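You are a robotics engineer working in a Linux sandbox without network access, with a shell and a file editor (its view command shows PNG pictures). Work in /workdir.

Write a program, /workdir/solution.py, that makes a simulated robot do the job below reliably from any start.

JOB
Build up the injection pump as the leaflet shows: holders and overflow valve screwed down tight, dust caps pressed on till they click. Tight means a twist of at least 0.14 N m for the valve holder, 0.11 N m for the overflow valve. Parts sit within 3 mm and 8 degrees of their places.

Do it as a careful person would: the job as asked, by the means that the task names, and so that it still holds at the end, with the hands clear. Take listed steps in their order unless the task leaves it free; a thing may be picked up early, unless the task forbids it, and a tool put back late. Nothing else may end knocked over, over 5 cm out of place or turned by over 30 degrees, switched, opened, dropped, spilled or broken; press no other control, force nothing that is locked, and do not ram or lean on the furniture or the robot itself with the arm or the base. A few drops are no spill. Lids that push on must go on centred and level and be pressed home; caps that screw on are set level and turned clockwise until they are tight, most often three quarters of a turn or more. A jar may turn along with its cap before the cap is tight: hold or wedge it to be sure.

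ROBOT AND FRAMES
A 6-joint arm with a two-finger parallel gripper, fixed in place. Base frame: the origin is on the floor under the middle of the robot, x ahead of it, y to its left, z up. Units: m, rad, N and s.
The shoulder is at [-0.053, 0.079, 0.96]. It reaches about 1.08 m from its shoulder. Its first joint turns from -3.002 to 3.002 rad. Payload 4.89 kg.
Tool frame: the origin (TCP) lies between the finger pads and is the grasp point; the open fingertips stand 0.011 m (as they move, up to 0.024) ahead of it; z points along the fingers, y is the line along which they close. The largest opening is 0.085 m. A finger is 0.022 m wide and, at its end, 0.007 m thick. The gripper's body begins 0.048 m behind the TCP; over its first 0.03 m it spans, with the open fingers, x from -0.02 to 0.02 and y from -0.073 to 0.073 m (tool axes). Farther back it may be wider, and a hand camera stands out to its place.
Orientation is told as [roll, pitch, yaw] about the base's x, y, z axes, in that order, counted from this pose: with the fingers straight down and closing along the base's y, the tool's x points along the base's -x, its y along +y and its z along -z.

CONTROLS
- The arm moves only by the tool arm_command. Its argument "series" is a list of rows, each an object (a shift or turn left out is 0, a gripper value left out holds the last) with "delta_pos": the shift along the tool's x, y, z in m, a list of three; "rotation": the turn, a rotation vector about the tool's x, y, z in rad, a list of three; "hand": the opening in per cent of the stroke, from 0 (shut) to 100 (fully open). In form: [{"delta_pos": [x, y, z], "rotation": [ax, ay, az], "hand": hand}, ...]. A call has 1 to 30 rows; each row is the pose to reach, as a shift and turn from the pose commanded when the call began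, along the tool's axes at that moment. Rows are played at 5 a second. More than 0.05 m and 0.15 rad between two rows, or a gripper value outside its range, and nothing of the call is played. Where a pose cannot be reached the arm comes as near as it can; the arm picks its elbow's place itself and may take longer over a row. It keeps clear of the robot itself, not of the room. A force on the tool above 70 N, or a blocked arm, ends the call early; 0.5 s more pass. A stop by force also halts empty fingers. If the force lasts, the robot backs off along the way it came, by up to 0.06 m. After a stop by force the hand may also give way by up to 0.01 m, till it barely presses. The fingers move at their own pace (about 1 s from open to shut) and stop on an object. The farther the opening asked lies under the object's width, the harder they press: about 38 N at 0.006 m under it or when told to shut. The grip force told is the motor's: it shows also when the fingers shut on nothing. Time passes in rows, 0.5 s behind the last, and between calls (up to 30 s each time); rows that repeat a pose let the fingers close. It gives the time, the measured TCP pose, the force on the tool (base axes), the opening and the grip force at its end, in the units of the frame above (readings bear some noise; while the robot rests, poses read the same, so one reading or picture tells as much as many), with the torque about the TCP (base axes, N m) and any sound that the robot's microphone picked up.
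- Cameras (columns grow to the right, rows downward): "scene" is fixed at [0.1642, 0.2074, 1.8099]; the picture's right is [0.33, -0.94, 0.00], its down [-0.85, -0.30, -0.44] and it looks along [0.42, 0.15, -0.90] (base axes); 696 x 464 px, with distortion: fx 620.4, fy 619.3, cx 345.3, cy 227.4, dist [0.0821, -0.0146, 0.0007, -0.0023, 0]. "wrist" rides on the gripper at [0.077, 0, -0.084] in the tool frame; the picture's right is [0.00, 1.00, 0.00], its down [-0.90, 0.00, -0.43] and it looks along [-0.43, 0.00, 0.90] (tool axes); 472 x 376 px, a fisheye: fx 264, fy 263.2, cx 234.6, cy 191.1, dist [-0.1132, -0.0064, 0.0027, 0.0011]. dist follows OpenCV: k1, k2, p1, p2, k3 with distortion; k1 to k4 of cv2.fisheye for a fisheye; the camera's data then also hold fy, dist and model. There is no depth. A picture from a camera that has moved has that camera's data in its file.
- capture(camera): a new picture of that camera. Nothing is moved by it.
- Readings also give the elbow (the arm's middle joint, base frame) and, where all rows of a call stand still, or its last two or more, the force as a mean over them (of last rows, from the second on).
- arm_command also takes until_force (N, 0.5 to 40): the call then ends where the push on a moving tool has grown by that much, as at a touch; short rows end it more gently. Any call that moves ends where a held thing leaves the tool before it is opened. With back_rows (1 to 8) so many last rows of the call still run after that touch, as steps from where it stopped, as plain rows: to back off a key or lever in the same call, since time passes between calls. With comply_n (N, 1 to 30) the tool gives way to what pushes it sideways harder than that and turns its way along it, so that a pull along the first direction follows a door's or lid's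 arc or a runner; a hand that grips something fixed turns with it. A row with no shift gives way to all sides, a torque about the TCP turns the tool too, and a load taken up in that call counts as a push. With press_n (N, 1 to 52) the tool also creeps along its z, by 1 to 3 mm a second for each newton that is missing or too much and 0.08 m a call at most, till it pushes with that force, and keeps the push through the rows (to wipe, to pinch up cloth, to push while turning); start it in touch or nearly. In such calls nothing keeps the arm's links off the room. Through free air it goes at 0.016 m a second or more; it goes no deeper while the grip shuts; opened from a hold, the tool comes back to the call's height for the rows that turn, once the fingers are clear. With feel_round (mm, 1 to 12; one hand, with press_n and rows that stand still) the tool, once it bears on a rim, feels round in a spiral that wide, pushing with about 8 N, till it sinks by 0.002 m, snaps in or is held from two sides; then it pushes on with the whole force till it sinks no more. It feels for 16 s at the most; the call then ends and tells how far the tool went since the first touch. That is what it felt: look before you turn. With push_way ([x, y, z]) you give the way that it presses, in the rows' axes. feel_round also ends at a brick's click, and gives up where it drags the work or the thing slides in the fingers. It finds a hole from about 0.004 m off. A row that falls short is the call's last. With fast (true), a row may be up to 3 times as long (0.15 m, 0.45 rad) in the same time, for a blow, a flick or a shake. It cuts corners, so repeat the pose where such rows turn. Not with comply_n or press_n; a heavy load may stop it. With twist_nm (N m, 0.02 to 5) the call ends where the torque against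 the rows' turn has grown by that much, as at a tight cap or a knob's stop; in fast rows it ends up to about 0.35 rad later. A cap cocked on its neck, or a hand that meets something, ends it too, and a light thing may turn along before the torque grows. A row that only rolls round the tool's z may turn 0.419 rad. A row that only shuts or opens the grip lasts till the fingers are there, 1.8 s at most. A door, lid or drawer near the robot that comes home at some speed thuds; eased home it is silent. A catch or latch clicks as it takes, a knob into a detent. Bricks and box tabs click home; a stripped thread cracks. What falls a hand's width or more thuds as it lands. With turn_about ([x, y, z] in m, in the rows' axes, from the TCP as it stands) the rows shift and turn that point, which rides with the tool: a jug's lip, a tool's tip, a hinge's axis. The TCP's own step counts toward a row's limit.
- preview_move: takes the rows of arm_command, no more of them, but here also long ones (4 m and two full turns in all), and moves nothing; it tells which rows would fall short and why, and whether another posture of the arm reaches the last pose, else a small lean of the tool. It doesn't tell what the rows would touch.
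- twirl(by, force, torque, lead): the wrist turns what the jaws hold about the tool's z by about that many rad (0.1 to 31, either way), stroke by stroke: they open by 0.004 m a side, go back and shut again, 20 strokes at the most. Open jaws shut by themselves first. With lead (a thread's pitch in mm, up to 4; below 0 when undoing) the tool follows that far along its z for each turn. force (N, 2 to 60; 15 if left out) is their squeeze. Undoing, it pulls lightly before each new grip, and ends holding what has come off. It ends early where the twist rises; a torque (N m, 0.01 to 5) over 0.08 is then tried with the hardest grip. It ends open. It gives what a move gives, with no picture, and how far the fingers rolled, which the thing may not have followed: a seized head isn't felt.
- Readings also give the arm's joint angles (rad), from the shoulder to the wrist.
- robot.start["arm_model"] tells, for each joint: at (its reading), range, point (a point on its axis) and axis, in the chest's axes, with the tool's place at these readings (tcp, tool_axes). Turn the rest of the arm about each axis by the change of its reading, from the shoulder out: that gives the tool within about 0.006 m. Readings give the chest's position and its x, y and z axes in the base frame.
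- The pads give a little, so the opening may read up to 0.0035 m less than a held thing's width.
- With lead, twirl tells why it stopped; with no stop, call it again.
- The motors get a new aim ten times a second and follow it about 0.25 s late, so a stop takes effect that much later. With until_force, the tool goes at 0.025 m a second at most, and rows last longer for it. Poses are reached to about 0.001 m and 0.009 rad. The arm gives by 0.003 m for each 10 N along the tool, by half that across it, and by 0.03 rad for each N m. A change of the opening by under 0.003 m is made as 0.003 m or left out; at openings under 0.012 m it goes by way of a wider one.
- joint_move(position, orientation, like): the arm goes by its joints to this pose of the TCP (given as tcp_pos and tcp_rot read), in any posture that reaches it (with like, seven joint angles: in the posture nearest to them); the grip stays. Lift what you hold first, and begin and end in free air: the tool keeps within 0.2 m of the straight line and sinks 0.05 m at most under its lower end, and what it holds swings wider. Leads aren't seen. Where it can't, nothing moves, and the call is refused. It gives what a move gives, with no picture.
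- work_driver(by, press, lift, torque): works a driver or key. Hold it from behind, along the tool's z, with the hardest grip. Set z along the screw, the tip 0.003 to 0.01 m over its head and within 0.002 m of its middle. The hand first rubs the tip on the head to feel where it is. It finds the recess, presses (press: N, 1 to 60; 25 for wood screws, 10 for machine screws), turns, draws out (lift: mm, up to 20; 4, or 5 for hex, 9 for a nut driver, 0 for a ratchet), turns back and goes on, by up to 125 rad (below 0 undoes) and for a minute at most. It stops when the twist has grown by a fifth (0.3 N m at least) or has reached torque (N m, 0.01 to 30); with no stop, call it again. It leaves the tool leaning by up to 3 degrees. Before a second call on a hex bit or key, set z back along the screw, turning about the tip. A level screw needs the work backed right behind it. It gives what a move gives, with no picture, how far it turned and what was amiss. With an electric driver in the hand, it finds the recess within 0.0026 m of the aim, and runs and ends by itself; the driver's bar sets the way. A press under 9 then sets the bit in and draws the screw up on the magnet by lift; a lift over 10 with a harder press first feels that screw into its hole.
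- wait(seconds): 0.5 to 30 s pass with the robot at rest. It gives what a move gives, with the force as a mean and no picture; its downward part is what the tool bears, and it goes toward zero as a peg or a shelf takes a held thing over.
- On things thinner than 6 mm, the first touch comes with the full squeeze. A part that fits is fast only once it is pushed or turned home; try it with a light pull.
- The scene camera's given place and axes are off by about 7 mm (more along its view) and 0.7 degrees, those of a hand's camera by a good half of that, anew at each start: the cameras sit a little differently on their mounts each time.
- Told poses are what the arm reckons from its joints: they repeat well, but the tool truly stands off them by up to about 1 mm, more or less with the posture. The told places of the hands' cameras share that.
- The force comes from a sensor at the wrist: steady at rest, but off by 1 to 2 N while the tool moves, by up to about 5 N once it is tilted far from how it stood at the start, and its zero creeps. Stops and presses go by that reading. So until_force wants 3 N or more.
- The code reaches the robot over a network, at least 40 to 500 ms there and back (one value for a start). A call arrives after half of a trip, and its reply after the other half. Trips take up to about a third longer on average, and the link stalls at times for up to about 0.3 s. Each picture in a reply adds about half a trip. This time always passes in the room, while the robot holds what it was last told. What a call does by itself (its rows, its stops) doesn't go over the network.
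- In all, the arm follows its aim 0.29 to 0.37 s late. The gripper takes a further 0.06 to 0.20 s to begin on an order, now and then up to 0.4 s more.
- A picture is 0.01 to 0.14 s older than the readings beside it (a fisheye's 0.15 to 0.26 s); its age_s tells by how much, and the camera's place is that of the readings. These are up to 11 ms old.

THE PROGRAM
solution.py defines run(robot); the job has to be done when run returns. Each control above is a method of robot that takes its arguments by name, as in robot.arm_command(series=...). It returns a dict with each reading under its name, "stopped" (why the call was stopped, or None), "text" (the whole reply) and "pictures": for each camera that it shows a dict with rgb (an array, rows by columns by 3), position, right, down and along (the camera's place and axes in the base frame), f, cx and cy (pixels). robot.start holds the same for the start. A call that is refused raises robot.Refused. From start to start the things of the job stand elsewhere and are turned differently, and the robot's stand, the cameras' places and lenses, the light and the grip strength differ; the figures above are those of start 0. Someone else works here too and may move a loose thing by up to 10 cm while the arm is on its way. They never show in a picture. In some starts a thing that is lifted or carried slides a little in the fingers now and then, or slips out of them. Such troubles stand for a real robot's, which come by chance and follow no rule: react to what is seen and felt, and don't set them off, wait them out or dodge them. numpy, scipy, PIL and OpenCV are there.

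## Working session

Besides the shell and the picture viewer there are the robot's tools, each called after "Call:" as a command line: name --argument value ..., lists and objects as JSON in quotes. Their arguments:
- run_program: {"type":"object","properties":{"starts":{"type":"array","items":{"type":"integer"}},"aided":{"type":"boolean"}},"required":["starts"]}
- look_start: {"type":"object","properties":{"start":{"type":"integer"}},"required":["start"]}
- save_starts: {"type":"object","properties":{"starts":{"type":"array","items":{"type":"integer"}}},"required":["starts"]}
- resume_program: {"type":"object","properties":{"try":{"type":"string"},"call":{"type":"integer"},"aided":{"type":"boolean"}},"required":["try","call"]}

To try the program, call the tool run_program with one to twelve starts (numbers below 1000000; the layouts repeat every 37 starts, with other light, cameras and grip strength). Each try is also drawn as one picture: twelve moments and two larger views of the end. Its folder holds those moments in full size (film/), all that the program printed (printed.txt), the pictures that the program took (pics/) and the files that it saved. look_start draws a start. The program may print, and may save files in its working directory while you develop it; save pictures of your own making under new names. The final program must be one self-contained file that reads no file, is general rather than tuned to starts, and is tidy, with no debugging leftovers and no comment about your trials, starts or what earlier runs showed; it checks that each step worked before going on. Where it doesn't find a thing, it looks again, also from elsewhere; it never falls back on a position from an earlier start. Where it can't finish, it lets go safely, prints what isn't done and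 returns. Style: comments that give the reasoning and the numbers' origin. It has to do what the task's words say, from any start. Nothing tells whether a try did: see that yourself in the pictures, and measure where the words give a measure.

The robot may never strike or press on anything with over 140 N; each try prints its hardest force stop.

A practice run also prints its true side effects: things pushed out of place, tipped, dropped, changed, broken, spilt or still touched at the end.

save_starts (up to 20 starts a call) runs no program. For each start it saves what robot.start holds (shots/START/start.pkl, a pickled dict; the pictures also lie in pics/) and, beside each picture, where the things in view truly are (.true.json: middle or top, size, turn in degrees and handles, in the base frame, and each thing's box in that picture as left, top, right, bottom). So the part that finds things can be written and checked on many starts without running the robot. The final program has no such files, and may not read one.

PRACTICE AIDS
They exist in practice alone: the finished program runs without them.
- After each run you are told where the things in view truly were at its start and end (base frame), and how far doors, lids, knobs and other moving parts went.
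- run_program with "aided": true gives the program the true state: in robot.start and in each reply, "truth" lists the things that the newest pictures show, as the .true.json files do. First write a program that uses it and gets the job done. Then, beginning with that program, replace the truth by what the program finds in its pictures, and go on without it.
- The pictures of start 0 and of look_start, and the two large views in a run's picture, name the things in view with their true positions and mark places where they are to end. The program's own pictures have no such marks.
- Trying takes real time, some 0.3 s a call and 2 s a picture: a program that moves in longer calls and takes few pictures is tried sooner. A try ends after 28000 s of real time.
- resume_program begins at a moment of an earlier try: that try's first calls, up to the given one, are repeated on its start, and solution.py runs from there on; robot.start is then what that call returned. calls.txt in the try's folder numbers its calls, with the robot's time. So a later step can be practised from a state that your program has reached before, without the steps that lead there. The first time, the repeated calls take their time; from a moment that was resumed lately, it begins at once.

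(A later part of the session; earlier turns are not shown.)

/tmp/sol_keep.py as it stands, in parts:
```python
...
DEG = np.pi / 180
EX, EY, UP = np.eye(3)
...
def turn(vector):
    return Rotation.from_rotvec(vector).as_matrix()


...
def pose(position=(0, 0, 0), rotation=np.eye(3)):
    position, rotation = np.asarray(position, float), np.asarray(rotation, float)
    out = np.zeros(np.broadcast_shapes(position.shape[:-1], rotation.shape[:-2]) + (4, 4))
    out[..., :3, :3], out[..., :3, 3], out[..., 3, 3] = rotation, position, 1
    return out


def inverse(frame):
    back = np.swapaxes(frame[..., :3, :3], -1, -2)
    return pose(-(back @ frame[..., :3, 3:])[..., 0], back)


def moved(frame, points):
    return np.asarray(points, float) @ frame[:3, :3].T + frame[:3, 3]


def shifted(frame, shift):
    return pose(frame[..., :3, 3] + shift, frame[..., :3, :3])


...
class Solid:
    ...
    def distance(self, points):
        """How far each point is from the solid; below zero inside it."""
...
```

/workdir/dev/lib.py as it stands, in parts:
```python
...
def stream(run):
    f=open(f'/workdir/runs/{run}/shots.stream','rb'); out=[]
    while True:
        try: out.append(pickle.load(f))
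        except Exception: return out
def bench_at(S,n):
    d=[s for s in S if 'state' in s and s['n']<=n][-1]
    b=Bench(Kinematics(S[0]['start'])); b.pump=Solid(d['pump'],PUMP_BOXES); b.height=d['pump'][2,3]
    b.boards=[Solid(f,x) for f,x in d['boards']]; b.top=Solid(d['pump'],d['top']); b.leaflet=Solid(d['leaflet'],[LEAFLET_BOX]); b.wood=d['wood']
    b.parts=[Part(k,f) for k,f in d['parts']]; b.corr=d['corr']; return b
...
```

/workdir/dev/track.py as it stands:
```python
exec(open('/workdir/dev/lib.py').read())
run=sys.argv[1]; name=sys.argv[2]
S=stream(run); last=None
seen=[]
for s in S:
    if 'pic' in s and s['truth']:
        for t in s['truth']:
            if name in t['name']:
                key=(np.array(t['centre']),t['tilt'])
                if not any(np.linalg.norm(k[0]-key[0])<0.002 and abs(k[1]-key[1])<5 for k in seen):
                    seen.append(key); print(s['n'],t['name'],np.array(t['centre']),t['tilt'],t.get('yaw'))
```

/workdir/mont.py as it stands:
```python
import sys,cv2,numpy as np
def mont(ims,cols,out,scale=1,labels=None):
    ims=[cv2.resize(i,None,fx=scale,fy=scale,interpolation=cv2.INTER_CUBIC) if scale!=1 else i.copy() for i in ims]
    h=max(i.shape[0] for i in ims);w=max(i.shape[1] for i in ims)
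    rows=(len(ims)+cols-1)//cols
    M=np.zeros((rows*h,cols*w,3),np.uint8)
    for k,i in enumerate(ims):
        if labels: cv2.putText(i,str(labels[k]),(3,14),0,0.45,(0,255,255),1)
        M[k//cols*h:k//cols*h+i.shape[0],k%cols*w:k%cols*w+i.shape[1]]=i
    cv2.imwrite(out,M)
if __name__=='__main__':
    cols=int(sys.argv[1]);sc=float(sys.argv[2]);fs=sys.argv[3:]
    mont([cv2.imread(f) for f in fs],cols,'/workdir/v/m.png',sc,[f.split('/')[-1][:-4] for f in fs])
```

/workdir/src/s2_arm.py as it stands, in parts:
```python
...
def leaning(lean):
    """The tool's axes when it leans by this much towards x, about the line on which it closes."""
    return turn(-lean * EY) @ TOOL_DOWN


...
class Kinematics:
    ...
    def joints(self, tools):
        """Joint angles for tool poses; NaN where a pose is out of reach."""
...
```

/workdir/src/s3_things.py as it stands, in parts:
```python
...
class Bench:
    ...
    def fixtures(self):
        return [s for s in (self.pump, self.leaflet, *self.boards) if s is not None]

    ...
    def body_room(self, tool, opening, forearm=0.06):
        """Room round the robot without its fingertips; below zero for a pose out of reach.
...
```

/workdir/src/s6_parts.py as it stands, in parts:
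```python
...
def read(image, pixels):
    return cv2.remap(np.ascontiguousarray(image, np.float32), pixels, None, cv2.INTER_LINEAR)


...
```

```bash
cd /workdir && cat src/s7_moves.py src/s4_view.py src/s5_pump.py; cat dev/rec2.py dev/show.sh dev/stats.py build.py
```

```text
# ---------------------------------------------------------------------------------------------
# Getting about and looking.
# ---------------------------------------------------------------------------------------------

NARROW = 0.03            # the fingers' opening while the empty hand travels and looks
LOW = 0.11               # at this height the hand and its load clear any loose part, known or not


def upright(tool):
    """The pose with the lean taken out of it."""
    z = tool[:3, 2]
    return pose(tool[:3, 3], turn(unit(np.cross(z, -UP)) * angle_between(z, -UP)) @ tool[:3, :3])


def tool_turns(leans, sides, spins):
    """Tool orientations: each lean from the vertical, to each side, at each spin; and the leans."""
    swings = [lean * heading(side) for lean in leans
              for side in np.arange(sides if lean else 1) * 2 * np.pi / sides]
    spun = turn(np.arange(spins)[:, None] * 2 * np.pi / spins * UP) @ TOOL_DOWN
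    return ((turn(swings)[:, None] @ spun).reshape(-1, 3, 3),
            np.repeat(np.linalg.norm(swings, axis=1), spins))


class Mover:
    """Moves the hand about the bench without touching anything, and takes pictures."""

    def __init__(self, robot):
        self.robot = robot
        self.arm = Arm(robot)
        self.kinematics = self.arm.kinematics
        self.bench = Bench(self.kinematics)
        self.correction = np.zeros(6)
        self.load = None                 # the carried part, with its frame in the tool's frame

    def shoot(self):
        return View(self.arm.picture(), self.arm.opening, self.correction)

    def room_at(self, tool, opening=None, **options):
        opening = self.arm.opening if opening is None else opening
        return self.bench.hand_room(tool, opening, self.load, **options)

    def raised(self, tools, height):
        """The poses lifted to a height, and drawn towards the robot if the reach needs that."""
        lifted = shifted(tools, np.maximum(0, height - tools[..., 2, 3])[..., None] * UP)
        inward = unit((self.kinematics.base - tools[..., :3, 3]) * [1, 1, 0])
        for _ in range(60):
            within = self.kinematics.joints(lifted)[..., 2:3] > self.kinematics.limits[2, 0]
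            if within.all():
                break
            lifted = shifted(lifted, 5 * MM * inward * ~within)
        return lifted

    def swing(self, corners, step, step_turn):
        """Poses on a way on which all joints turn evenly from corner to corner.

        Such a way cannot leave the arm's reach; where it would sag, it is lifted.
        """
        path = []
        for start, end in zip(corners, corners[1:]):
            first, last = self.kinematics.joints(np.array([start, end]))
            count, excess = 1, np.inf
            while excess > 1 and count < 400:
                leg = self.raised(self.kinematics.links(np.linspace(first, last, count + 1))[3],
                                  np.linspace(start[2, 3], end[2, 3], count + 1))
                steps = inverse(leg[:-1]) @ leg[1:]
                excess = max(np.linalg.norm(steps[:, :3, 3], axis=1).max() / step,
                             np.linalg.norm(turn_of(steps[:, :3, :3]), axis=1).max() / step_turn)
                count = int(np.ceil(count * max(excess, 1)))
            path += list(leg[1:])
        return path

    def route(self, goal, opening=None):
        """The lowest free way up, across and down to the goal, as its corners; or None."""
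        start = self.arm.tool

        def room(tool):
            return self.room_at(tool, opening, forearm=0.04)

        def free(tool):
            # 15 mm of room; less only over and close by an end that has less itself.
            needed = min(15 * MM, *[little + 0.15 * np.linalg.norm((tool - end)[:3, 3] * [1, 1, 0.1])
                                    for end, little in ends])
            return room(tool) > max(needed - MM, -0.5)

        ends = [(tool, 0.6 * room(tool)) for tool in (start, goal)]
        heights = self.bench.height + LOW + np.array([0, 0.03, 0.07, 0.11, 0.16, 0.22, 0.29])
        # A leaning hand may swing its camera into the forearm; an upright one cannot.
        for straighten, height in itertools.product((False, True), heights):
            corners = [self.raised(tool, height) for tool in (start, goal)]
            if straighten:
                corners[1:1] = [self.raised(upright(tool), height) for tool in corners]
            if np.isnan(self.kinematics.joints(np.array(corners))).any():
                continue
            path = [*self.swing(corners, 0.02, 0.1), *line(start, corners[0], 0.015),
                    *line(corners[-1], goal, 0.015)]
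            if all(map(free, path[::4])) and all(map(free, path)):
                return corners
        return None

    def travel(self, goal, opening=None, corners=None):
        """Go to a pose in free air, setting the empty fingers on the way."""
        opening = opening if self.load is None else None
        corners = corners or self.route(goal, max(self.arm.opening, opening or 0))
        if corners is None:
            raise Trouble("no free way to the next pose")
        first, last = corners[0], corners[-1]
        # The arm follows late and cuts corners, so a corner's pose is given twice. A part is
        # carried at 0.15 m a second, so that it would not fly far if it slipped.
        path = [*line(self.arm.tool, first), first] if first[2, 3] > self.arm.tool[2, 3] else []
        path += [*self.swing(corners, 0.045 if self.load is None else 0.03, 0.14), last]
        stopped = self.arm.play(path, opening=opening)
        distance, angle = gap_between(self.arm.tool, goal)
        if not stopped and (distance > 3 * MM or angle > 0.02):
            stopped = self.arm.play([*line(self.arm.tool, goal, 0.03), goal])
        distance, angle = gap_between(self.arm.tool, goal)
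        if stopped or distance > 8 * MM or angle > 0.05:
            raise Trouble(f"the arm did not get to its goal ({stopped or 'out of reach'})")

    def look(self, target, distance, awkward, leans=(0, 15, 30, 45), ups=(-3, 10, 22, 30)):
        """Take a picture of a point from about that distance.

        awkward(directions) rates the directions from the point to the camera; ups are the
        angles above the picture's middle at which the point may appear (the fingers are below).
        """
        turns, lean = tool_turns(np.array(leans) * DEG, 8, 16)
        options = []
        for up, aside, farther in itertools.product(ups, (0, -18, 18), (1, 1.2, 1.5, 1.9)):
            ray = CAMERA_MOUNT[:3, :3] @ unit([np.tan(aside * DEG), -np.tan(up * DEG), 1])
            back = -turns @ ray
            tools = pose(target + back * distance * farther - turns @ CAMERA_MOUNT[:3, 3], turns)
            joints = self.kinematics.joints(tools)
            wrist_way = np.abs(joints[:, 5] - self.kinematics.joints(self.arm.tool)[5])
            cost = (awkward(back) + lean / (30 * DEG) + 0.3 * np.nan_to_num(wrist_way)
                    + 0.2 * np.abs(joints[:, 5]) + abs(aside) / 60 + 4 * (farther - 1))
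            good = self.kinematics.allowed(joints) & (back[:, 2] > 0.2)
            options += zip(cost[good], tools[good])
        options.sort(key=lambda option: option[0])
        blocked = 0
        for _, tool in options[:2500]:
            sight = np.linspace(target, moved(tool, CAMERA_MOUNT[:3, 3]), 24)[3:]
            if any(solid.distance(sight).min() < 6 * MM for solid in self.bench.fixtures()):
                continue
            opening = max(self.arm.opening, NARROW)
            if self.room_at(tool, opening) < 18 * MM:
                continue
            corners = self.route(tool, opening)
            if corners:
                self.travel(tool, NARROW, corners)
                return self.shoot()
            blocked += 1
            if blocked > 8:
                break
        raise Trouble("no place to look from")

    def look_from(self, target, direction, distance, **options):
        return self.look(target, distance,
                         lambda back: (angle_between(back, direction) / (12 * DEG)) ** 2, **options)

    def creep(self, goal, slowly=8 * MM, force=4.0):
        """Go straight to a pose, or till something resists; tells whether anything did.

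        A stop takes 0.3 s and the arm gives 0.3 mm a newton. So at 5 mm a second, on the last
        stretch, the push grows by only some 5 N more; at 15 mm a second by 15 N.
        """
        way = goal[:3, 3] - self.arm.tool[:3, 3]
        path = [self.arm.tool]
        if np.linalg.norm(way) > slowly + MM:
            path += list(line(path[0], shifted(goal, -slowly * unit(way)), 3 * MM))
        return bool(self.arm.play([*path[1:], *line(path[-1], goal, MM)], until_force=force))

    def rise(self, by):
        self.arm.go(self.raised(self.arm.tool, self.arm.tool[2, 3] + by), 0.02)

    def find_pump(self):
        """Look round from high above the bench till the pump shows, then go closer."""
        base, here = self.kinematics.base, self.arm.tool[:3, 3]
        bearing = np.arctan2(*(here - base)[1::-1])
        sides = sorted(np.arange(-1.5, 1.6, 0.5), key=lambda side: abs(side - bearing / 2))
        for radius, side in itertools.product((0.68, 0.54, 0.76), sides):
            # The hand leans outwards, so that its fingers hide nothing within the arm's reach.
            axes = turn(side * UP) @ leaning(12 * DEG)
            self.travel(pose(base + radius * heading(side) + 0.17 * UP, axes), NARROW)
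            pump = spot_pump(self.shoot(), self.bench.height)
            if pump is None:
                continue
            # A second picture from closer by must show the same row.
            middle = moved(pump, [0.025, 0, PUMP_TOP])
            axes = turn(np.arctan2(*(middle - base)[1::-1]) * UP) @ TOOL_DOWN
            self.travel(self.raised(pose(middle + 0.04 * axes[:, 0], axes), middle[2] + 0.17))
            view = self.shoot()
            pump = spot_pump(view, pump[2, 3])
            if pump is None or np.linalg.norm(moved(pump, [0.025, 0, PUMP_TOP]) - middle) > 0.04:
                continue
            # The small port marks the drive end.
            other_way = pump @ pose([PORT_X[0] + PORT_X[-1], 0, 0], turn(np.pi * UP))
            scores = [match_rims(view, frame, 4)[3] for frame in (pump, other_way)]
            if max(scores) > 0.5:
                return (pump, other_way)[int(np.argmax(scores))], view
        raise Trouble("the pump was not found")

    def set_pump(self, frame):
        self.bench.pump = Solid(frame, PUMP_BOXES)
        self.bench.height = frame[2, 3]

    def measure_pump(self):
        """Find the pump and calibrate the camera on it."""
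        pump, view = self.find_pump()
        self.set_pump(pump)
        # Till the leaflet has been measured, keep out of all the room behind the pump.
        self.bench.leaflet = Solid(pump @ pose([0, 0.06, 0], turn(-24 * DEG * EX)),
                                   [(-350, 350, 0, 200, 0, 310)])
        views, middle = [view], moved(pump, [0.025, 0, PUMP_TOP])
        # Turning the hand about the vertical shows the mount's error across the tool; leaning
        # it shows the error along the tool.
        for spin, lean, distance in ((0, -25, 0.17), (0, 0, 0.16), (70, 0, 0.17), (140, 0, 0.17),
                                     (70, 22, 0.17), (-70, 22, 0.17), (-140, 0, 0.17),
                                     (-70, 0, 0.17)):
            axes = pump[:3, :3] @ turn((90 + spin) * DEG * UP) @ leaning(-lean * DEG)
            tool = pose(middle - axes @ moved(CAMERA_MOUNT, distance * UP), axes)
            if self.room_at(tool) > 15 * MM and self.route(tool, NARROW):
                self.travel(tool)
                views.append(self.shoot())
        self.correction, pump, miss = calibrate(views, pump, self.correction)
        if len(views) < 5 or miss > 0.6:
            raise Trouble("the camera could not be calibrated on the pump")
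        self.set_pump(pump)
        return views
# ---------------------------------------------------------------------------------------------
# Pictures.
# ---------------------------------------------------------------------------------------------

class View:
    """One picture of the hand camera, with the camera's calibrated pose."""

    def __init__(self, picture, opening, correction):
        self.rgb, self.opening = picture["rgb"], opening
        self.focal = np.array([picture["f"], picture["fy"]])
        self.centre = np.array([picture["cx"], picture["cy"]])
        self.lens = np.array(picture["dist"], float)
        axes = np.array([picture["right"], picture["down"], picture["along"]]).T
        self.told = pose(picture["position"], Rotation.from_matrix(axes).as_matrix())
        self.tool = self.told @ inverse(CAMERA_MOUNT)
        self.correct(correction)

    @property
    def light(self):
        return np.float32(np.linspace(0, 1, 256) ** 2.2)[self.rgb]       # undo the gamma

    def correct(self, correction):
        self.frame = self.told @ pose(correction[:3], turn(correction[3:]))
        self.eye = self.frame[:3, 3]

    def project(self, points):
        local = (points - self.eye) @ self.frame[:3, :3]
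        aside = np.hypot(local[..., 0], local[..., 1]) + 1e-12
        angle = np.arctan2(aside, local[..., 2])
        limited = np.minimum(angle, 1.3)                 # the lens's formula folds back beyond
        bent = angle * np.polyval([*self.lens[::-1], 1], limited ** 2)
        return local[..., :2] * (bent / aside)[..., None] * self.focal + self.centre

    def rays(self, pixels):
        flat = (np.asarray(pixels, float) - self.centre) / self.focal
        bent = np.linalg.norm(flat, axis=-1) + 1e-12
        angle = bent
        for _ in range(6):
            angle = bent / np.polyval([*self.lens[::-1], 1], np.minimum(angle, 1.3) ** 2)
        local = np.concatenate([flat * (np.sin(angle) / bent)[..., None],
                                np.cos(angle)[..., None]], -1)
        return local @ self.frame[:3, :3].T

    def on_level(self, pixels, height):
        rays = self.rays(pixels)
        return self.eye + rays * (height - self.eye[2]) / np.minimum(rays[..., 2:], -1e-3)

    def shows(self, pixels):
        """Inside the picture and inside the lens's circle of about 245 px."""
        size = np.array(self.rgb.shape[1::-1])
        return (np.all((pixels > 3) & (pixels < size - 4), -1)
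                & (np.linalg.norm(pixels - self.centre, axis=-1) < 232))

    def hidden(self, points, solids, skin=0.0):
        """Which of the points lie behind the hand or one of the solids."""
        toward = self.eye - points
        share = np.linspace(0, 1, 50)[1:-1, None] ** 2           # short steps near the points
        steps = points[:, None] + toward[:, None] * share
        out = np.zeros(len(points), bool)
        for solid in solids:
            out |= solid.distance(steps).min(1) < skin
        steps = self.eye - unit(toward)[:, None] * np.arange(0.06, 0.15, 0.003)[:, None]
        nearer = np.linalg.norm(steps - self.eye, axis=-1) < np.linalg.norm(toward, axis=-1)[:, None]
        inside = hand_solid(self.tool, self.opening).distance(steps) < max(skin, 1.5 * MM)
        return out | np.any(inside & nearer, 1)


def sample(image, pixels, order=1):
    return map_coordinates(image, [pixels[..., 1], pixels[..., 0]], order=order, mode="nearest")


def peak_of(curves):
    """Where each row has its greatest value, between the samples, and that value."""
    rows = np.arange(len(curves))
    at = np.clip(curves.argmax(1), 1, curves.shape[1] - 2)
    before, top, after = curves[rows, at - 1], curves[rows, at], curves[rows, at + 1]
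    return at + np.clip((before - after) / (2 * (before - 2 * top + after) - 1e-12), -1, 1), top
# ---------------------------------------------------------------------------------------------
# Finding the pump, and calibrating the hand camera on its five ports.
# ---------------------------------------------------------------------------------------------

def spot_pump(view, bench_height):
    """A rough pose of the pump from a row of five dark spots in a plain grey face, or None."""
    cell, level = 2 * MM, bench_height + PUMP_TOP
    ticks = np.arange(-0.45, 0.45, cell)
    grid = np.stack([*np.meshgrid(view.eye[0] + ticks, view.eye[1] + ticks),
                     np.full((len(ticks),) * 2, level)], -1)
    pixels = view.project(grid).astype(np.float32)
    seen = np.log(cv2.remap(view.light, pixels, None, cv2.INTER_LINEAR) + 0.01)
    grey = seen.mean(2)
    radius = np.hypot(*np.meshgrid(*[np.arange(-11, 12)] * 2)) * cell / MM

    def mean_over(image, mask):
        return cv2.filter2D(image, -1, (mask / mask.sum()).astype(np.float32))

    ring = (radius > 14) & (radius < 21)
    around = mean_over(grey, ring)
    uneven = np.sqrt(np.maximum(mean_over(grey ** 2, ring) - around ** 2, 0))
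    coloured = np.abs(mean_over(seen[..., 0] - seen[..., 2], ring))
    dark = (around - mean_over(grey, radius < 7.5) - uneven - 0.5 * coloured) * view.shows(pixels)
    spread = maximum_filter(dark, 5)
    spots = np.argwhere((dark == maximum_filter(dark, 9)) & (dark > 0.05))
    spots = spots[np.argsort(-dark[tuple(spots.T)])[:60]]
    span, shares = PORT_X[-1] - PORT_X[0], (PORT_X - PORT_X[0]) / np.ptp(PORT_X)
    best, found = 0.15, None
    for first, last in itertools.permutations(spots, 2):
        scale = span / (np.linalg.norm(last - first) * cell)
        if 0.8 < scale < 1.25:
            row = np.rint(first + shares[:, None] * (last - first)).astype(int)
            between = (row[1:] + row[:-1]) // 2
            score = spread[tuple(row.T)].min() - max(0, dark[tuple(between.T)].max())
            if score > best:
                # The row's apparent length tells how far from the camera it really is.
                best = score
                found = view.eye + (grid[tuple(row[[0, -1]].T)] - view.eye) * scale
    if found is None:
        return None
    along = unit(found[1] - found[0])
    return pose(found[0] - PORT_X[0] * along - PUMP_TOP * UP, turn(np.arctan2(*along[1::-1]) * UP))


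def port_rims(pump, wider=0.0):
    ring = heading(np.arange(32) * np.pi / 16)
    return moved(pump, np.vstack([[x, 0, PUMP_TOP] + ring * (radius + wider)
                                  for x, radius in zip(PORT_X, PORT_RADIUS)]))


def match_rims(view, pump, roam):
    """Where the ports' rims really are in a picture: which rim points were found, their pixels,
    the outward directions there, and how well the five rims agree with the picture."""
    rims = port_rims(pump)
    pixels = view.project(rims)
    loops = pixels.reshape(5, -1, 2)
    along = unit(np.roll(loops, -1, 1) - np.roll(loops, 1, 1)).reshape(-1, 2)
    outward = along[:, ::-1] * [1, -1]
    outward *= np.sign(np.sum(outward * (view.project(port_rims(pump, MM)) - pixels), 1))[:, None]
    usable = view.shows(pixels) & ~view.hidden(rims, [], skin=5 * MM)
    pixels, outward = pixels[usable], outward[usable]
    grey = view.light.mean(2)
    soft = np.log(cv2.GaussianBlur(grey, (0, 0), 1.2) + 0.02)
    shifts = np.array(list(itertools.product(range(-roam, roam + 1), repeat=2)))[:, None]
    rise = (sample(soft, pixels + shifts + 1.5 * outward)
            - sample(soft, pixels + shifts - 1.5 * outward))
    agreement = np.clip(rise, -0.4, 0.4).mean(1) / 0.4
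    pixels = pixels + shifts[agreement.argmax()]
    steps = np.arange(-4, 4.01, 0.25)
    profile = sample(grey, pixels[:, None] + outward[:, None] * steps[:, None], order=3)
    at, rise = peak_of(profile[:, 8:] - profile[:, :-8])
    pixels = pixels + outward * (steps[4] + at * 0.25)[:, None]
    sharp = rise > 0.15 * profile.max(1)
    return np.flatnonzero(usable)[sharp], pixels[sharp], outward[sharp], agreement.max()


def calibrate(views, pump, correction):
    """Fit the camera's error on its mount and the pump's pose to the rims in all the views.

    Returns both and the median miss in pixels.
    """
    def pump_at(x):
        return pose(pump[:3, 3] + x[6:9], turn(x[9] * UP) @ pump[:3, :3])

    def misses(x):
        rims, out = port_rims(pump_at(x)), []
        for view, (which, pixels, outward, _) in zip(views, matches):
            view.correct(x[:6])
            # x[10]: the bright face bleeds into the dark ports by a part of a pixel.
            out.append(np.sum((view.project(rims[which]) - pixels) * outward, 1) - x[10] / MM)
        # The mount is told to be off by some 4 mm and 0.4 degrees.
        return np.concatenate([*out, x[:3] / (4 * MM), x[3:6] / (0.4 * DEG)])

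    x = np.r_[correction, np.zeros(5)]
    for roam in (16, 4, 0, 0):
        for view in views:
            view.correct(x[:6])
        matches = [match_rims(view, pump_at(x), roam) for view in views]
        x = least_squares(misses, x, loss="soft_l1", f_scale=0.3, x_scale=MM).x
    return x[:6], pump_at(x), np.median(np.abs(misses(x)))
# development only: logs every call
import pickle, time, traceback, os, resource
np.set_printoptions(precision=4,suppress=True,linewidth=200)
TN={'delivery valve':'valve','delivery spring':'spring','valve holder':'holder','dust cap':'cap','overflow valve':'overflow'}
class Rec:
    def __init__(s,robot):
        s.robot=robot; s.start=robot.start; s.Refused=robot.Refused; s.truth=robot.start.get('truth'); s.log=open('log.txt','w'); s.n=0; s.last=robot.start; s.t0=time.time(); s.f=open('shots.stream','wb')
    def __getattr__(s,name):
        def call(**kw):
            t=time.time(); o=getattr(s.robot,name)(**kw); s.n+=1
            if name=='capture':
                s.truth=o.get('truth'); p=o['pictures'][kw['camera']]
                pickle.dump(dict(n=s.n,pic={k:v for k,v in p.items() if k!='rgb'},truth=o.get('truth'),opening=s.last['opening']),s.f); s.f.flush(); txt=''
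            else:
                s.last=o
                skip=('text','truth','pictures','joint angles','elbow',"joints allow a turn about the tool's z of",'chest position','chest axes','torque','mean force')
                txt=' '.join(f'{k}={v}' for k,v in o.items() if k not in skip and v is not None and not k.startswith('stopped in')).replace('the force on the tool changed by as much as was asked; the commanded pose now lies on the row\'s line, as far along as the tool got','FORCE')
            a={k:(v if k!='series' else (len(v),v[0].get('hand') and round(v[0]['hand']*.85,1))) for k,v in kw.items()}
            s.log.write(f'{s.n} [{time.time()-s.t0:.0f}] {name} {list(a.values())} -> {txt}\n'); s.log.flush()
            return o
        return call
REC=FIT=None
def LOG(*a):
    if REC: REC.log.write('# '+' '.join(str(x) for x in a)+'\n'); REC.log.flush()
def nearest_truth(part):
    T=[t for t in REC.truth or [] if TN.get(t['name'])==part.kind]
    return min(T,key=lambda t:np.linalg.norm(t['centre']-part.middle),default=None)
def INHAND(f):
    if REC.truth is None: return
    f.shoot(); p=Part(f.load.kind,f.arm.tool@f.load.frame); t=nearest_truth(p)
    if t: LOG('inhand',p.kind,'err',((t['centre']-p.middle)@f.arm.tool[:3,:3]*1000).round(1),'tilt',t['tilt'],'exp %.0f'%(angle_between(p.axis,UP)/DEG),'open',f.arm.opening)
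def state(tag):
    b=FIT.bench
    pickle.dump(dict(state=tag,n=REC.n,corr=FIT.correction,pump=b.pump.frame,boards=[(B.frame,B.boxes/MM) for B in b.boards],top=b.top and b.top.boxes/MM,leaflet=b.leaflet.frame,parts=[(p.kind,p.frame) for p in b.parts],wood=b.wood,mounted=list(FIT.mounted)),REC.f); REC.f.flush()
def wrap(cls,name,after):
    old=getattr(cls,name)
    def new(self,*a,**k):
        r=old(self,*a,**k); after(self,r,*a); return r
    setattr(cls,name,new)
def _insp(self,r,*a):
    t=nearest_truth(r)
    LOG('inspected',r.kind,r.middle,'tilt %.0f'%(angle_between(r.axis,UP)/DEG),*(('err',((r.middle-t['centre'])*1000).round(1),'true tilt',t['tilt']) if t else ()))
wrap(Finder,'inspect',_insp)
wrap(Finder,'refresh',lambda s,r,*a:(state('refresh'),LOG('loose',''.join(sorted(p.kind[0] for p in s.loose_parts())))))
wrap(Fitter,'mount',lambda s,r,*a:LOG('MOUNTED',*a,'clock',REC.last['clock']))
_init=Fitter.__init__
def _new(self,robot):
    global FIT; _init(self,robot); FIT=self
Fitter.__init__=_new
_run=run
def run(robot):
    global REC
    REC=Rec(robot); pickle.dump(dict(start={k:v for k,v in robot.start.items() if k!='pictures'}),REC.f)
    try: _run(REC)
    except Exception: traceback.print_exc(); LOG(traceback.format_exc())
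    print('real %.0f cpu %.0f rss %.0f'%(time.time()-REC.t0,time.process_time(),resource.getrusage(resource.RUSAGE_SELF).ru_maxrss/1024))
#!/bin/bash
# show.sh run [pattern] [before] [after]
grep -v -E "^# loose|capture" runs/$1/log.txt | uniq | sed -E 's/clock=[0-9.]+ //; s/arm_command //; s/contact_force/F/; s/gripper_force/g/; s/tcp_//g; s/opening/op/' | grep -B${3:-4} -A${4:-2} -E -m${5:-3} "${2:-TROUBLE}" | cut -c1-175
import sys,glob,re,numpy as np,collections
np.set_printoptions(precision=1,suppress=True,linewidth=170)
A=collections.defaultdict(list)
for f in sorted(sum([glob.glob(f'/workdir/runs/{p}*/log.txt') for p in sys.argv[1:]],[])):
    r=f.split('/')[-2]; n=0; prev=None
    for l in open(f):
        w=l.split()
        if l[0].isdigit():
            n=w[0]
            if 'out of reach' in l or 'crack' in l or 'thud' in l: print(r,n,l[l.index('gripper_force'):].strip()[:130])
        elif l.startswith('# insert'): A['insert',w[2],w[4]].append(float(w[-1]))
        elif l.startswith('# top'): A['top-want',w[2]].append(float(w[4])-float(w[6]))
        elif l.startswith('# put down'): A['put',].append(float(w[-1]))
        elif l.startswith('# press') and w[-1]=='True': A['click',].append(float(w[2]))
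        elif l.startswith('# twirl') and 'asked' not in l: print(r,n,l.strip())
        elif l.startswith('# TROUBLE'):
            if l!=prev: print(r,n,l.strip()[2:110])
            prev=l
        elif l.startswith('# inhand') or (l.startswith('# inspected') and 'err' in l):
            e=np.array(re.search(r'err \[(.*?)\]',l)[1].split(),float)
            if l.startswith('# inhand'):
                t=abs(float(w[w.index('tilt')+1])-float(w[w.index('exp')+1]))
                if 2.2<np.abs(e).max()<25 or 6<t<170 and np.abs(e).max()<25: print(r,n,l.strip()[2:])
            elif 2.2<np.abs(e).max()<25: print(r,n,l.strip()[2:])
for k in sorted(A): print(k,len(A[k]),np.percentile(A[k],[0,10,50,90,100]))
import glob,sys,re
def source(extra=()):
    return '\n\n'.join(open(f).read().rstrip('\n')+'\n' for f in sorted(glob.glob('/workdir/src/s*.py'))+list(extra))
if __name__=='__main__':
    s=source(sys.argv[1:])
    if not sys.argv[1:]:
        s=''.join(l for l in s.splitlines(True) if not re.match(r'\s*(LOG|INHAND)\(',l) and not l.rstrip().endswith('# dev'))
    open('/workdir/solution.py','w').write(s)
```

```bash
cd /workdir && export OMP_NUM_THREADS=1 OPENBLAS_NUM_THREADS=1 && cat dev/t23.py && cat dev/ed.py && (python3 dev/t23.py 0 > /tmp/t23_0_old.txt 2>&1 & python3 dev/t23.py 1 > /tmp/t23_1_old.txt 2>&1; wait); head -50 /tmp/t23_0_old.txt
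```

```text
import sys
exec(open('/workdir/dev/t15.py').read().split("if __name__")[0])
class FA: pass
for r in sorted(D)[int(sys.argv[1])::2]:
    b=bench_of(D[r]); txt=[]; t0=time.time()
    m=Fitter.__new__(Fitter); m.kinematics=b.kinematics; m.bench=b; m.arm=FA(); m.failures=[]
    for kind in ('valve','spring','holder','overflow','cap'):
        for p in [p for p in b.parts if p.kind==kind]:
            g=choose_grip(b,p,[],m.lean_at(0)); tilt=angle_between(p.axis,UP)/DEG
            if g is None: txt.append(f'{kind[0]}{tilt:.0f}:NONE'); b.parts.remove(p); continue
            m.load=None; m.arm.opening=0.03
            m.arm.tool=m.raised(pose(p.middle,turn(np.arctan2(*(p.middle-b.kinematics.base)[1::-1])*UP)@TOOL_DOWN),b.height+0.16)
            c=m.route(shifted(g.tool,0.05*g.way_out),g.opening)
            b.parts.remove(p)
            m.load=g.held; m.grip=g; m.arm.opening=g.width; m.arm.tool=shifted(g.tool,0.05*g.way_out)
            f=lambda c:'X' if c is None else ('U' if len(c)>2 else '')+'%.0f'%((min(c[0][2,3],c[-1][2,3])-b.height)*100)
            if g.mounts:
                above=m.over_port(0,top_height(BENEATH.get(kind))+0.025,g.held.frame[:3,3]); front=shifted(above,-0.09*b.pump.frame[:3,1]); front[2,3]=b.height+LOW
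                ok=m.room_at(front)>0.015; c2=m.route(front); m.arm.tool=front; c3=m.route(above)
                s=f'{f(c)},{f(c2)},{f(c3)}'+('' if ok else '!')
                if 'X' in s or '!' in s or 'U' in s: txt.append(f'{kind[0]}:D {s}')
            else:
                T,w=m.resting_place(); c2=m.route(shifted(T,0.04*w))
                mode='S' if abs(g.held.axis@g.up)>0.9 else 'L'
                s=f'{f(c)},{f(c2)}'+('!BACK' if T is g.tool else '')
                if 'X' in s or '!' in s or 'U' in s: txt.append(f'{kind[0]}{tilt:.0f}:{mode} {s}')
    print(r[9:],[(round(m.lean_at(i)/DEG,1),round(m.lean_at(i,0.036,0.19)/DEG,1)) for i in range(2) if m.lean_at(i)],f'{time.time()-t0:.0f}s',' | '.join(txt),flush=True)
def sub(path, old, new):
    path='/workdir/src/'+path; s=open(path).read()
    assert s.count(old)==1,(path,s.count(old),old[:60])
    open(path,'w').write(s.replace(old,new))
def between(path, a, b, new):
    path='/workdir/src/'+path; s=open(path).read()
    assert s.count(a)==1,(path,s.count(a),a); i=s.index(a); j=s.index(b,i) if b else len(s)
    open(path,'w').write(s[:i]+new+s[j:])
start1 [] 7s 
start0 [] 8s 
start11 [] 11s 
start15 [] 6s 
start2 [] 15s 
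Traceback (most recent call last):
  File "/workdir/dev/t23.py", line 27, in <module>
    print(r[9:],[(round(m.lean_at(i)/DEG,1),round(m.lean_at(i,0.036,0.19)/DEG,1)) for i in range(2) if m.lean_at(i)],f'{time.time()-t0:.0f}s',' | '.join(txt),flush=True)
                                                  ~~~~~~~~~^^^^^^^^^^^^^^
  File "<string>", line 1824, in lean_at
TypeError: 'float' object is not callable
```

```bash
cd /workdir && bash dev/show.sh 011_start9 "no room" 8 14 1; echo; bash dev/show.sh 011_start2 "no room" 8 14 1
```

```text
# top spring 2 17.4 want 17.0
249 [664] [(2, None)] -> pos=[0.8391, 0.3496, 0.9293] rot=[0.004, -0.004, 0.424] F=[0.2, -0.3, 0.1] op=0.0 g=31.1
# MOUNTED spring 2 clock 430.8
250 [668] [(16, 30.0)] -> pos=[0.8476, 0.6497, 0.9195] rot=[-0.52, 0.0, 2.358] F=[2.0, 0.3, 0.3] op=0.0301 g=0.2
251 [670] [(5, None)] -> pos=[0.8481, 0.6504, 0.8173] rot=[-0.52, -0.002, 2.356] F=[1.6, 0.1, 0.8] op=0.0301 g=0.0
253 [673] [(6, 30.0)] -> pos=[0.7894, 0.6589, 0.8501] rot=[-0.391, 0.36, 2.281] F=[2.9, -0.4, 0.6] op=0.0301 g=0.1
254 [674] [(3, None)] -> pos=[0.7904, 0.6587, 0.7944] rot=[-0.391, 0.36, 2.28] F=[2.2, 0.2, 0.5] op=0.0301 g=0.0
# inspected spring [0.8909 0.5946 0.7507] tilt 0 err [-0.1  1.6  0.7] true tilt 0
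# TROUBLE there is no room to take a spring
256 [695] [(3, None)] -> pos=[0.7901, 0.6586, 0.8448] rot=[-0.387, 0.367, 2.281] F=[2.2, 0.7, 0.3] op=0.0301 g=0.0
257 [697] [(6, 30.0)] -> pos=[0.8488, 0.6501, 0.8501] rot=[-0.524, -0.004, 2.358] F=[0.8, 0.5, 0.1] op=0.0301 g=0.0
258 [698] [(3, None)] -> pos=[0.8485, 0.65, 0.8171] rot=[-0.525, -0.004, 2.358] F=[1.8, 0.0, 1.3] op=0.0301 g=0.1
260 [701] [(6, 30.0)] -> pos=[0.7897, 0.659, 0.8502] rot=[-0.391, 0.365, 2.288] F=[2.5, 0.1, 0.5] op=0.0301 g=0.0
261 [702] [(3, None)] -> pos=[0.7909, 0.6589, 0.794] rot=[-0.388, 0.365, 2.281] F=[2.8, -0.2, 0.1] op=0.0301 g=0.1
# inspected spring [0.8913 0.5946 0.7507] tilt 0 err [0.3 1.6 0.7] true tilt 0
# TROUBLE there is no room to take a spring
263 [724] [(3, None)] -> pos=[0.7907, 0.6585, 0.844] rot=[-0.386, 0.363, 2.281] F=[2.8, -0.6, 1.1] op=0.0301 g=0.0
264 [725] [(6, 30.0)] -> pos=[0.849, 0.6496, 0.8503] rot=[-0.525, 0.002, 2.354] F=[1.3, 0.2, 0.2] op=0.0301 g=0.1
265 [727] [(3, None)] -> pos=[0.8487, 0.6506, 0.8173] rot=[-0.52, -0.003, 2.356] F=[1.5, 0.6, 0.1] op=0.0301 g=0.1
267 [729] [(6, 30.0)] -> pos=[0.7909, 0.6584, 0.8508] rot=[-0.386, 0.363, 2.285] F=[3.1, -0.4, -0.7] op=0.0301 g=0.1
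268 [731] [(3, None)] -> pos=[0.791, 0.6588, 0.7946] rot=[-0.386, 0.363, 2.283] F=[1.7, 0.0, -0.4] op=0.0301 g=0.1
# inspected spring [0.8907 0.5946 0.7507] tilt 0 err [-0.3  1.6  0.7] true tilt 0
# grip spring 12.2 [ 0.7934  0.     -0.6088] [ 0.7866 -0.1036 -0.6088] 10.5 22.5 [0. 0. 1.]

333 [1022] [(6, 30.0)] -> pos=[0.6722, -0.5638, 0.8496] rot=[-0.002, -0.26, -0.78] F=[-0.6, 0.1, -0.3] op=0.0299 g=0.1
334 [1023] [(3, None)] -> pos=[0.6721, -0.5626, 0.8069] rot=[-0.002, -0.258, -0.78] F=[0.0, -0.3, 0.2] op=0.0299 g=0.0
# inspected holder [ 0.6842 -0.5136  0.7504] tilt 90 err [ 1.2  0.4 -1.6] true tilt 90
336 [1034] [(7, 30.0)] -> pos=[0.7545, -0.5568, 0.849] rot=[0.0, -0.003, -0.789] F=[-0.1, 0.6, -0.6] op=0.0299 g=0.0
337 [1035] [(3, None)] -> pos=[0.7543, -0.5567, 0.8159] rot=[0.0, -0.005, -0.789] F=[0.1, 0.6, 0.0] op=0.0299 g=0.1
339 [1038] [(5, 30.0)] -> pos=[0.7019, -0.5802, 0.8491] rot=[0.259, 0.003, -0.784] F=[0.3, 1.0, -0.7] op=0.0299 g=0.2
340 [1039] [(3, None)] -> pos=[0.7012, -0.5803, 0.798] rot=[0.267, 0.0, -0.784] F=[0.5, 1.5, -0.6] op=0.0299 g=0.0
# inspected valve [ 0.7016 -0.4971  0.7578] tilt 124 err [-23.4 -91.1 -95.2] true tilt 0
# TROUBLE there is no room to take a valve holder
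342 [1059] [(3, None)] -> pos=[0.7014, -0.5803, 0.8479] rot=[0.265, 0.0, -0.784] F=[0.4, 0.6, -1.0] op=0.0299 g=0.1
343 [1062] [(15, 30.0)] -> pos=[0.6647, -0.6797, 0.8488] rot=[0.002, -0.002, -2.354] F=[0.9, 1.2, -0.7] op=0.0299 g=0.0
344 [1064] [(3, None)] -> pos=[0.6678, -0.6836, 0.8091] rot=[-0.007, 0.002, -2.363] F=[0.2, 0.7, 0.0] op=0.0299 g=0.0
346 [1067] [(11, 30.0)] -> pos=[0.7165, -0.6581, 0.8489] rot=[0.004, -0.267, -1.569] F=[-0.5, 0.6, -0.1] op=0.0299 g=0.1
347 [1068] [(3, None)] -> pos=[0.7166, -0.6582, 0.8135] rot=[0.002, -0.26, -1.57] F=[-0.5, 0.0, 0.0] op=0.0299 g=0.2
# inspected holder [ 0.7163 -0.6348  0.7504] tilt 90 err [ 1.3  0.2 -1.6] true tilt 90
# grip holder 4.8 [ 0.7934  0.     -0.6088] [ 0.6088  0.     -0.7934] 27.7 39.7 [0. 0. 1.]
349 [1073] [(16, 39.7)] -> pos=[0.7072, -0.6344, 0.8494] rot=[0.005, -0.651, -0.005] F=[-1.5, -0.4, -0.2] op=0.04 g=0.1
350 [1075] [(3, None)] -> pos=[0.7061, -0.6351, 0.8166] rot=[-0.005, -0.653, 0.0] F=[-1.5, -0.1, 0.2] op=0.04 g=0.1
# has_moved holder known 1.00 here 0.73 max 0.73 [1.5 0.5 0. ]
352 [1080] [(22, None), 5.0] -> pos=[0.7068, -0.6351, 0.7672] rot=[-0.005, -0.653, 0.009] F=[-1.3, -0.2, 0.2] op=0.04 g=0.0
353 [1082] [(1, 18.0)] -> pos=[0.7067, -0.6351, 0.7673] rot=[-0.002, -0.661, 0.009] F=[-0.9, -0.1, 0.7] op=0.0276 g=34.5
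354 [1084] [(3, None)] -> pos=[0.7065, -0.6348, 0.8166] rot=[-0.002, -0.66, 0.007] F=[-1.5, 0.0, -0.8] op=0.0276 g=34.4
# inhand holder err [ 0.2 -0.2 -1.6] tilt 90 exp 90 open 0.0276
```

```bash
cd /workdir && export OMP_NUM_THREADS=1 OPENBLAS_NUM_THREADS=1 && cat dev/lib.py dev/t22.py; python3 dev/track.py 011_start9 "delivery spring" | head -30; ls runs/011_start9 | head
```

```text
import pickle,sys,glob,os,time
sys.path.insert(0,'/workdir')
import build
exec(build.source(),globals())
from mont import mont
np.set_printoptions(precision=4,suppress=True,linewidth=200)
def load(run):
    d=pickle.load(open(run+'/shots.pkl','rb'))
    for s in d['shots']: s['view']=View(s['pic'],s['opening'],d.get('corr',np.zeros(6)))
    return d
def crop(view,X,half=40,scale=4,img=None):
    u,v=view.project(np.array(X,float))
    M=np.array([[scale,0,(half-u)*scale],[0,scale,(half-v)*scale]])
    im=np.ascontiguousarray(view.rgb[...,::-1]) if img is None else img
    return cv2.warpAffine(im,M,(int(2*half*scale),int(2*half*scale)),flags=cv2.INTER_CUBIC),M
def poly(im,view,P,col,M=None):
    uv=view.project(np.asarray(P))
    if M is not None: uv=uv@M[:,:2].T+M[:,2]
    if np.abs(uv).max()<5000: cv2.polylines(im,[np.int32(np.round(uv*16))],False,col,1,cv2.LINE_AA,4)
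NAMES={'delivery valve':'valve','delivery spring':'spring','valve holder':'holder','dust cap':'cap','overflow valve':'overflow'}
def truth_frame(t):
    R=turn(t['yaw']*DEG*UP)@turn(t['tilt']*DEG*EX)
    if t['tilt']>20: R=R@turn(90*DEG*UP)
    else: R=R@turn(30*DEG*UP)
    return pose(np.array(t['centre'])-R[:,2]*t['size'][2]/2,R)
def LOG(*a): pass
def stream(run):
    f=open(f'/workdir/runs/{run}/shots.stream','rb'); out=[]
    while True:
        try: out.append(pickle.load(f))
        except Exception: return out
def bench_at(S,n):
    d=[s for s in S if 'state' in s and s['n']<=n][-1]
    b=Bench(Kinematics(S[0]['start'])); b.pump=Solid(d['pump'],PUMP_BOXES); b.height=d['pump'][2,3]
    b.boards=[Solid(f,x) for f,x in d['boards']]; b.top=Solid(d['pump'],d['top']); b.leaflet=Solid(d['leaflet'],[LEAFLET_BOX]); b.wood=d['wood']
    b.parts=[Part(k,f) for k,f in d['parts']]; b.corr=d['corr']; return b
def view_at(run,S,n):
    s=[s for s in S if 'pic' in s and s['n']==n][0]; corr=[x for x in S if 'state' in x][-1]['corr']
    k=[x['n'] for x in S if 'pic' in x].index(n)
    rgb=cv2.imread(sorted(glob.glob(f'/workdir/runs/{run}/pics/*_wrist.png'),key=lambda p:int(os.path.basename(p).split('_')[0]))[k+1])[...,::-1]
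    v=View(dict(s['pic'],rgb=rgb),s['opening'],corr); v.truth=s['truth']; return v
def tool_at(run,n):
    import re
    for l in open(f'/workdir/runs/{run}/log.txt'):
        if l.startswith(f'{n} ['):
            p=eval(re.search(r'tcp_pos=(\[.*?\])',l)[1]); r=eval(re.search(r'tcp_rot=(\[.*?\])',l)[1])
            return pose(p,Rotation.from_euler('xyz',r).as_matrix()@TOOL_DOWN)
def overlay(view,part,half=45,scale=2.2):
    im,M=crop(view,part.middle,half,scale)
    for rim in view.project(moved(part.frame,rims_of(part.kind))):
        uv=rim@M[:,:2].T+M[:,2]; cv2.polylines(im,[cv2.convexHull(np.int32(uv*16))],True,(255,0,255),1,cv2.LINE_AA,4)
    return im
exec(open('/workdir/dev/lib.py').read())
run=sys.argv[1]; n=int(sys.argv[2]); kind=sys.argv[3]; k=int(sys.argv[4]) if len(sys.argv)>4 else 3
S=stream(run); b=bench_at(S,n)
N=[s['n'] for s in S if 'pic' in s]
V=[view_at(run,S,m) for m in [m for m in N if m<=n][-k:]+[m for m in N if m>n][:1]]
t=V[k-1].tool[:3,3]
p=min([p for p in b.parts if p.kind==kind],key=lambda p:np.linalg.norm(p.middle-t)); print(p.middle,p.axis,p.frame[:3,0])
cv2.imwrite('/tmp/a.png',np.vstack([np.hstack([overlay(v,p,55,2.6) for v in V]),np.hstack([crop(v,p.middle,55,2.6)[0] for v in V])]))
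2 delivery spring [0.714 0.453 0.75 ] 0 16.0
2 delivery spring [0.69 0.53 0.76] 0 -71.0
2 delivery spring [0.663 0.304 0.75 ] 0 -166.0
2 delivery spring [0.891 0.593 0.75 ] 0 88.0
183 delivery spring [0.662 0.305 0.801] 0 -166.0
186 delivery spring [0.833 0.445 0.903] 1 -151.0
192 delivery spring [0.833 0.445 0.865] 0 -151.0
211 delivery spring [0.713 0.453 0.801] 0 16.0
214 delivery spring [0.836 0.397 0.904] 0 13.0
217 delivery spring [0.837 0.397 0.865] 0 14.0
236 delivery spring [0.69  0.53  0.811] 0 -72.0
239 delivery spring [0.839 0.349 0.904] 0 -80.0
243 delivery spring [0.839 0.349 0.865] 0 -80.0
276 delivery spring [0.891 0.594 0.801] 0 88.0
279 delivery spring [0.684 0.432 0.791] 0 51.0
281 delivery spring [0.684 0.432 0.751] 0 51.0
296 delivery spring [0.684 0.432 0.801] 0 51.0
299 delivery spring [0.842 0.301 0.903] 0 42.0
305 delivery spring [0.843 0.302 0.865] 0 43.0
calls.txt
film
film.png
log.txt
pics
printed.txt
shots.stream
solution.py
```

```bash
cd /workdir && export OMP_NUM_THREADS=1 OPENBLAS_NUM_THREADS=1 && python3 dev/t22.py 011_start2 341 valve 4 && cat > dev/t28.py <<'E'
exec(open('/workdir/dev/lib.py').read())
S=stream('011_start9'); b=bench_at(S,255)
p=min([p for p in b.parts if p.kind=='spring'],key=lambda p:np.linalg.norm(p.middle-[0.891,0.595,0.75]))
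print(b.kinematics.base, np.linalg.norm((p.middle-b.kinematics.base)[:2]), moved(inverse(b.pump.frame),p.middle))
for q in b.parts+b.fixtures():
    if q is not p and q.distance(p.middle)<0.15: print(getattr(q,'kind','fix'),q.distance(p.middle), moved(inverse(b.pump.frame),q.frame[:3,3]))
for lean in range(0,70,5):
    axes=turn(np.arctan2(*(p.middle-b.kinematics.base)[1::-1])*UP)@leaning(lean*DEG)
    T=pose(p.middle+0.005*UP-0.02*axes[:,2],axes); print(lean,b.kinematics.joints(T),b.kinematics.joints(shifted(T,0.05*UP))[2],b.body_room(T,0.022))
E
python3 dev/t28.py
```

```text
[ 0.7016 -0.4971  0.7578] [-0.3854  0.7331 -0.5604] [ 0.3224 -0.4621 -0.8262]
[ 0.0601 -0.0001  0.96  ] 1.0217292658035415 [-0.2167  0.0674  0.0105]
fix 0.05947968487663343 [0. 0. 0.]
fix 0.05704412185611856 [0.025  0.1115 0.    ]
fix 0.13257882594810994 [-0.2659 -0.1295  0.    ]
0 [ 0.4897     nan     nan     nan  1.5708 -0.1315] nan -1.0
5 [ 0.4867     nan     nan     nan  1.5591 -0.1341] nan -1.0
10 [ 0.4836     nan     nan     nan  1.547  -0.1356] nan -1.0
15 [ 0.4803     nan     nan     nan  1.5344 -0.1362] nan -1.0
20 [ 0.477      nan     nan     nan  1.5216 -0.1357] nan -1.0
25 [ 0.4736  1.4585  0.2567  2.1473  1.5086 -0.134 ] 0.23676014677805546 -0.020996076503052886
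30 [ 0.4702  1.3774  0.4744  2.3704  1.4955 -0.131 ] 0.4757257115191492 -0.02040627905803541
35 [ 0.4669  1.3416  0.603   2.5499  1.4825 -0.1268] 0.6143534298890404 -0.020806893634606888
40 [ 0.4636  1.3272  0.692   2.7112  1.4697 -0.1212] 0.7117319778757059 -0.022434825871474134
45 [ 0.4604  1.3277  0.7539  2.8605  1.4573 -0.1143] 0.7817217986150815 -0.02561095118661763
50 [ 0.4573  1.3401  0.7939  3.      1.4454 -0.1059] 0.8299030799658998 -0.03138474002793126
55 [ 0.4545  1.3628  0.8142  3.1304  1.4344 -0.0963] 0.8589122397494503 -0.03154151982678208
60 [ 0.4519  1.3948  0.8159  3.2516  1.4243 -0.0853] 0.8699926386304944 -0.03106341485246389
65 [ 0.4496  1.4353  0.799   3.363   1.4153 -0.0732] 0.8635557331374962 -0.03851546572132054
```

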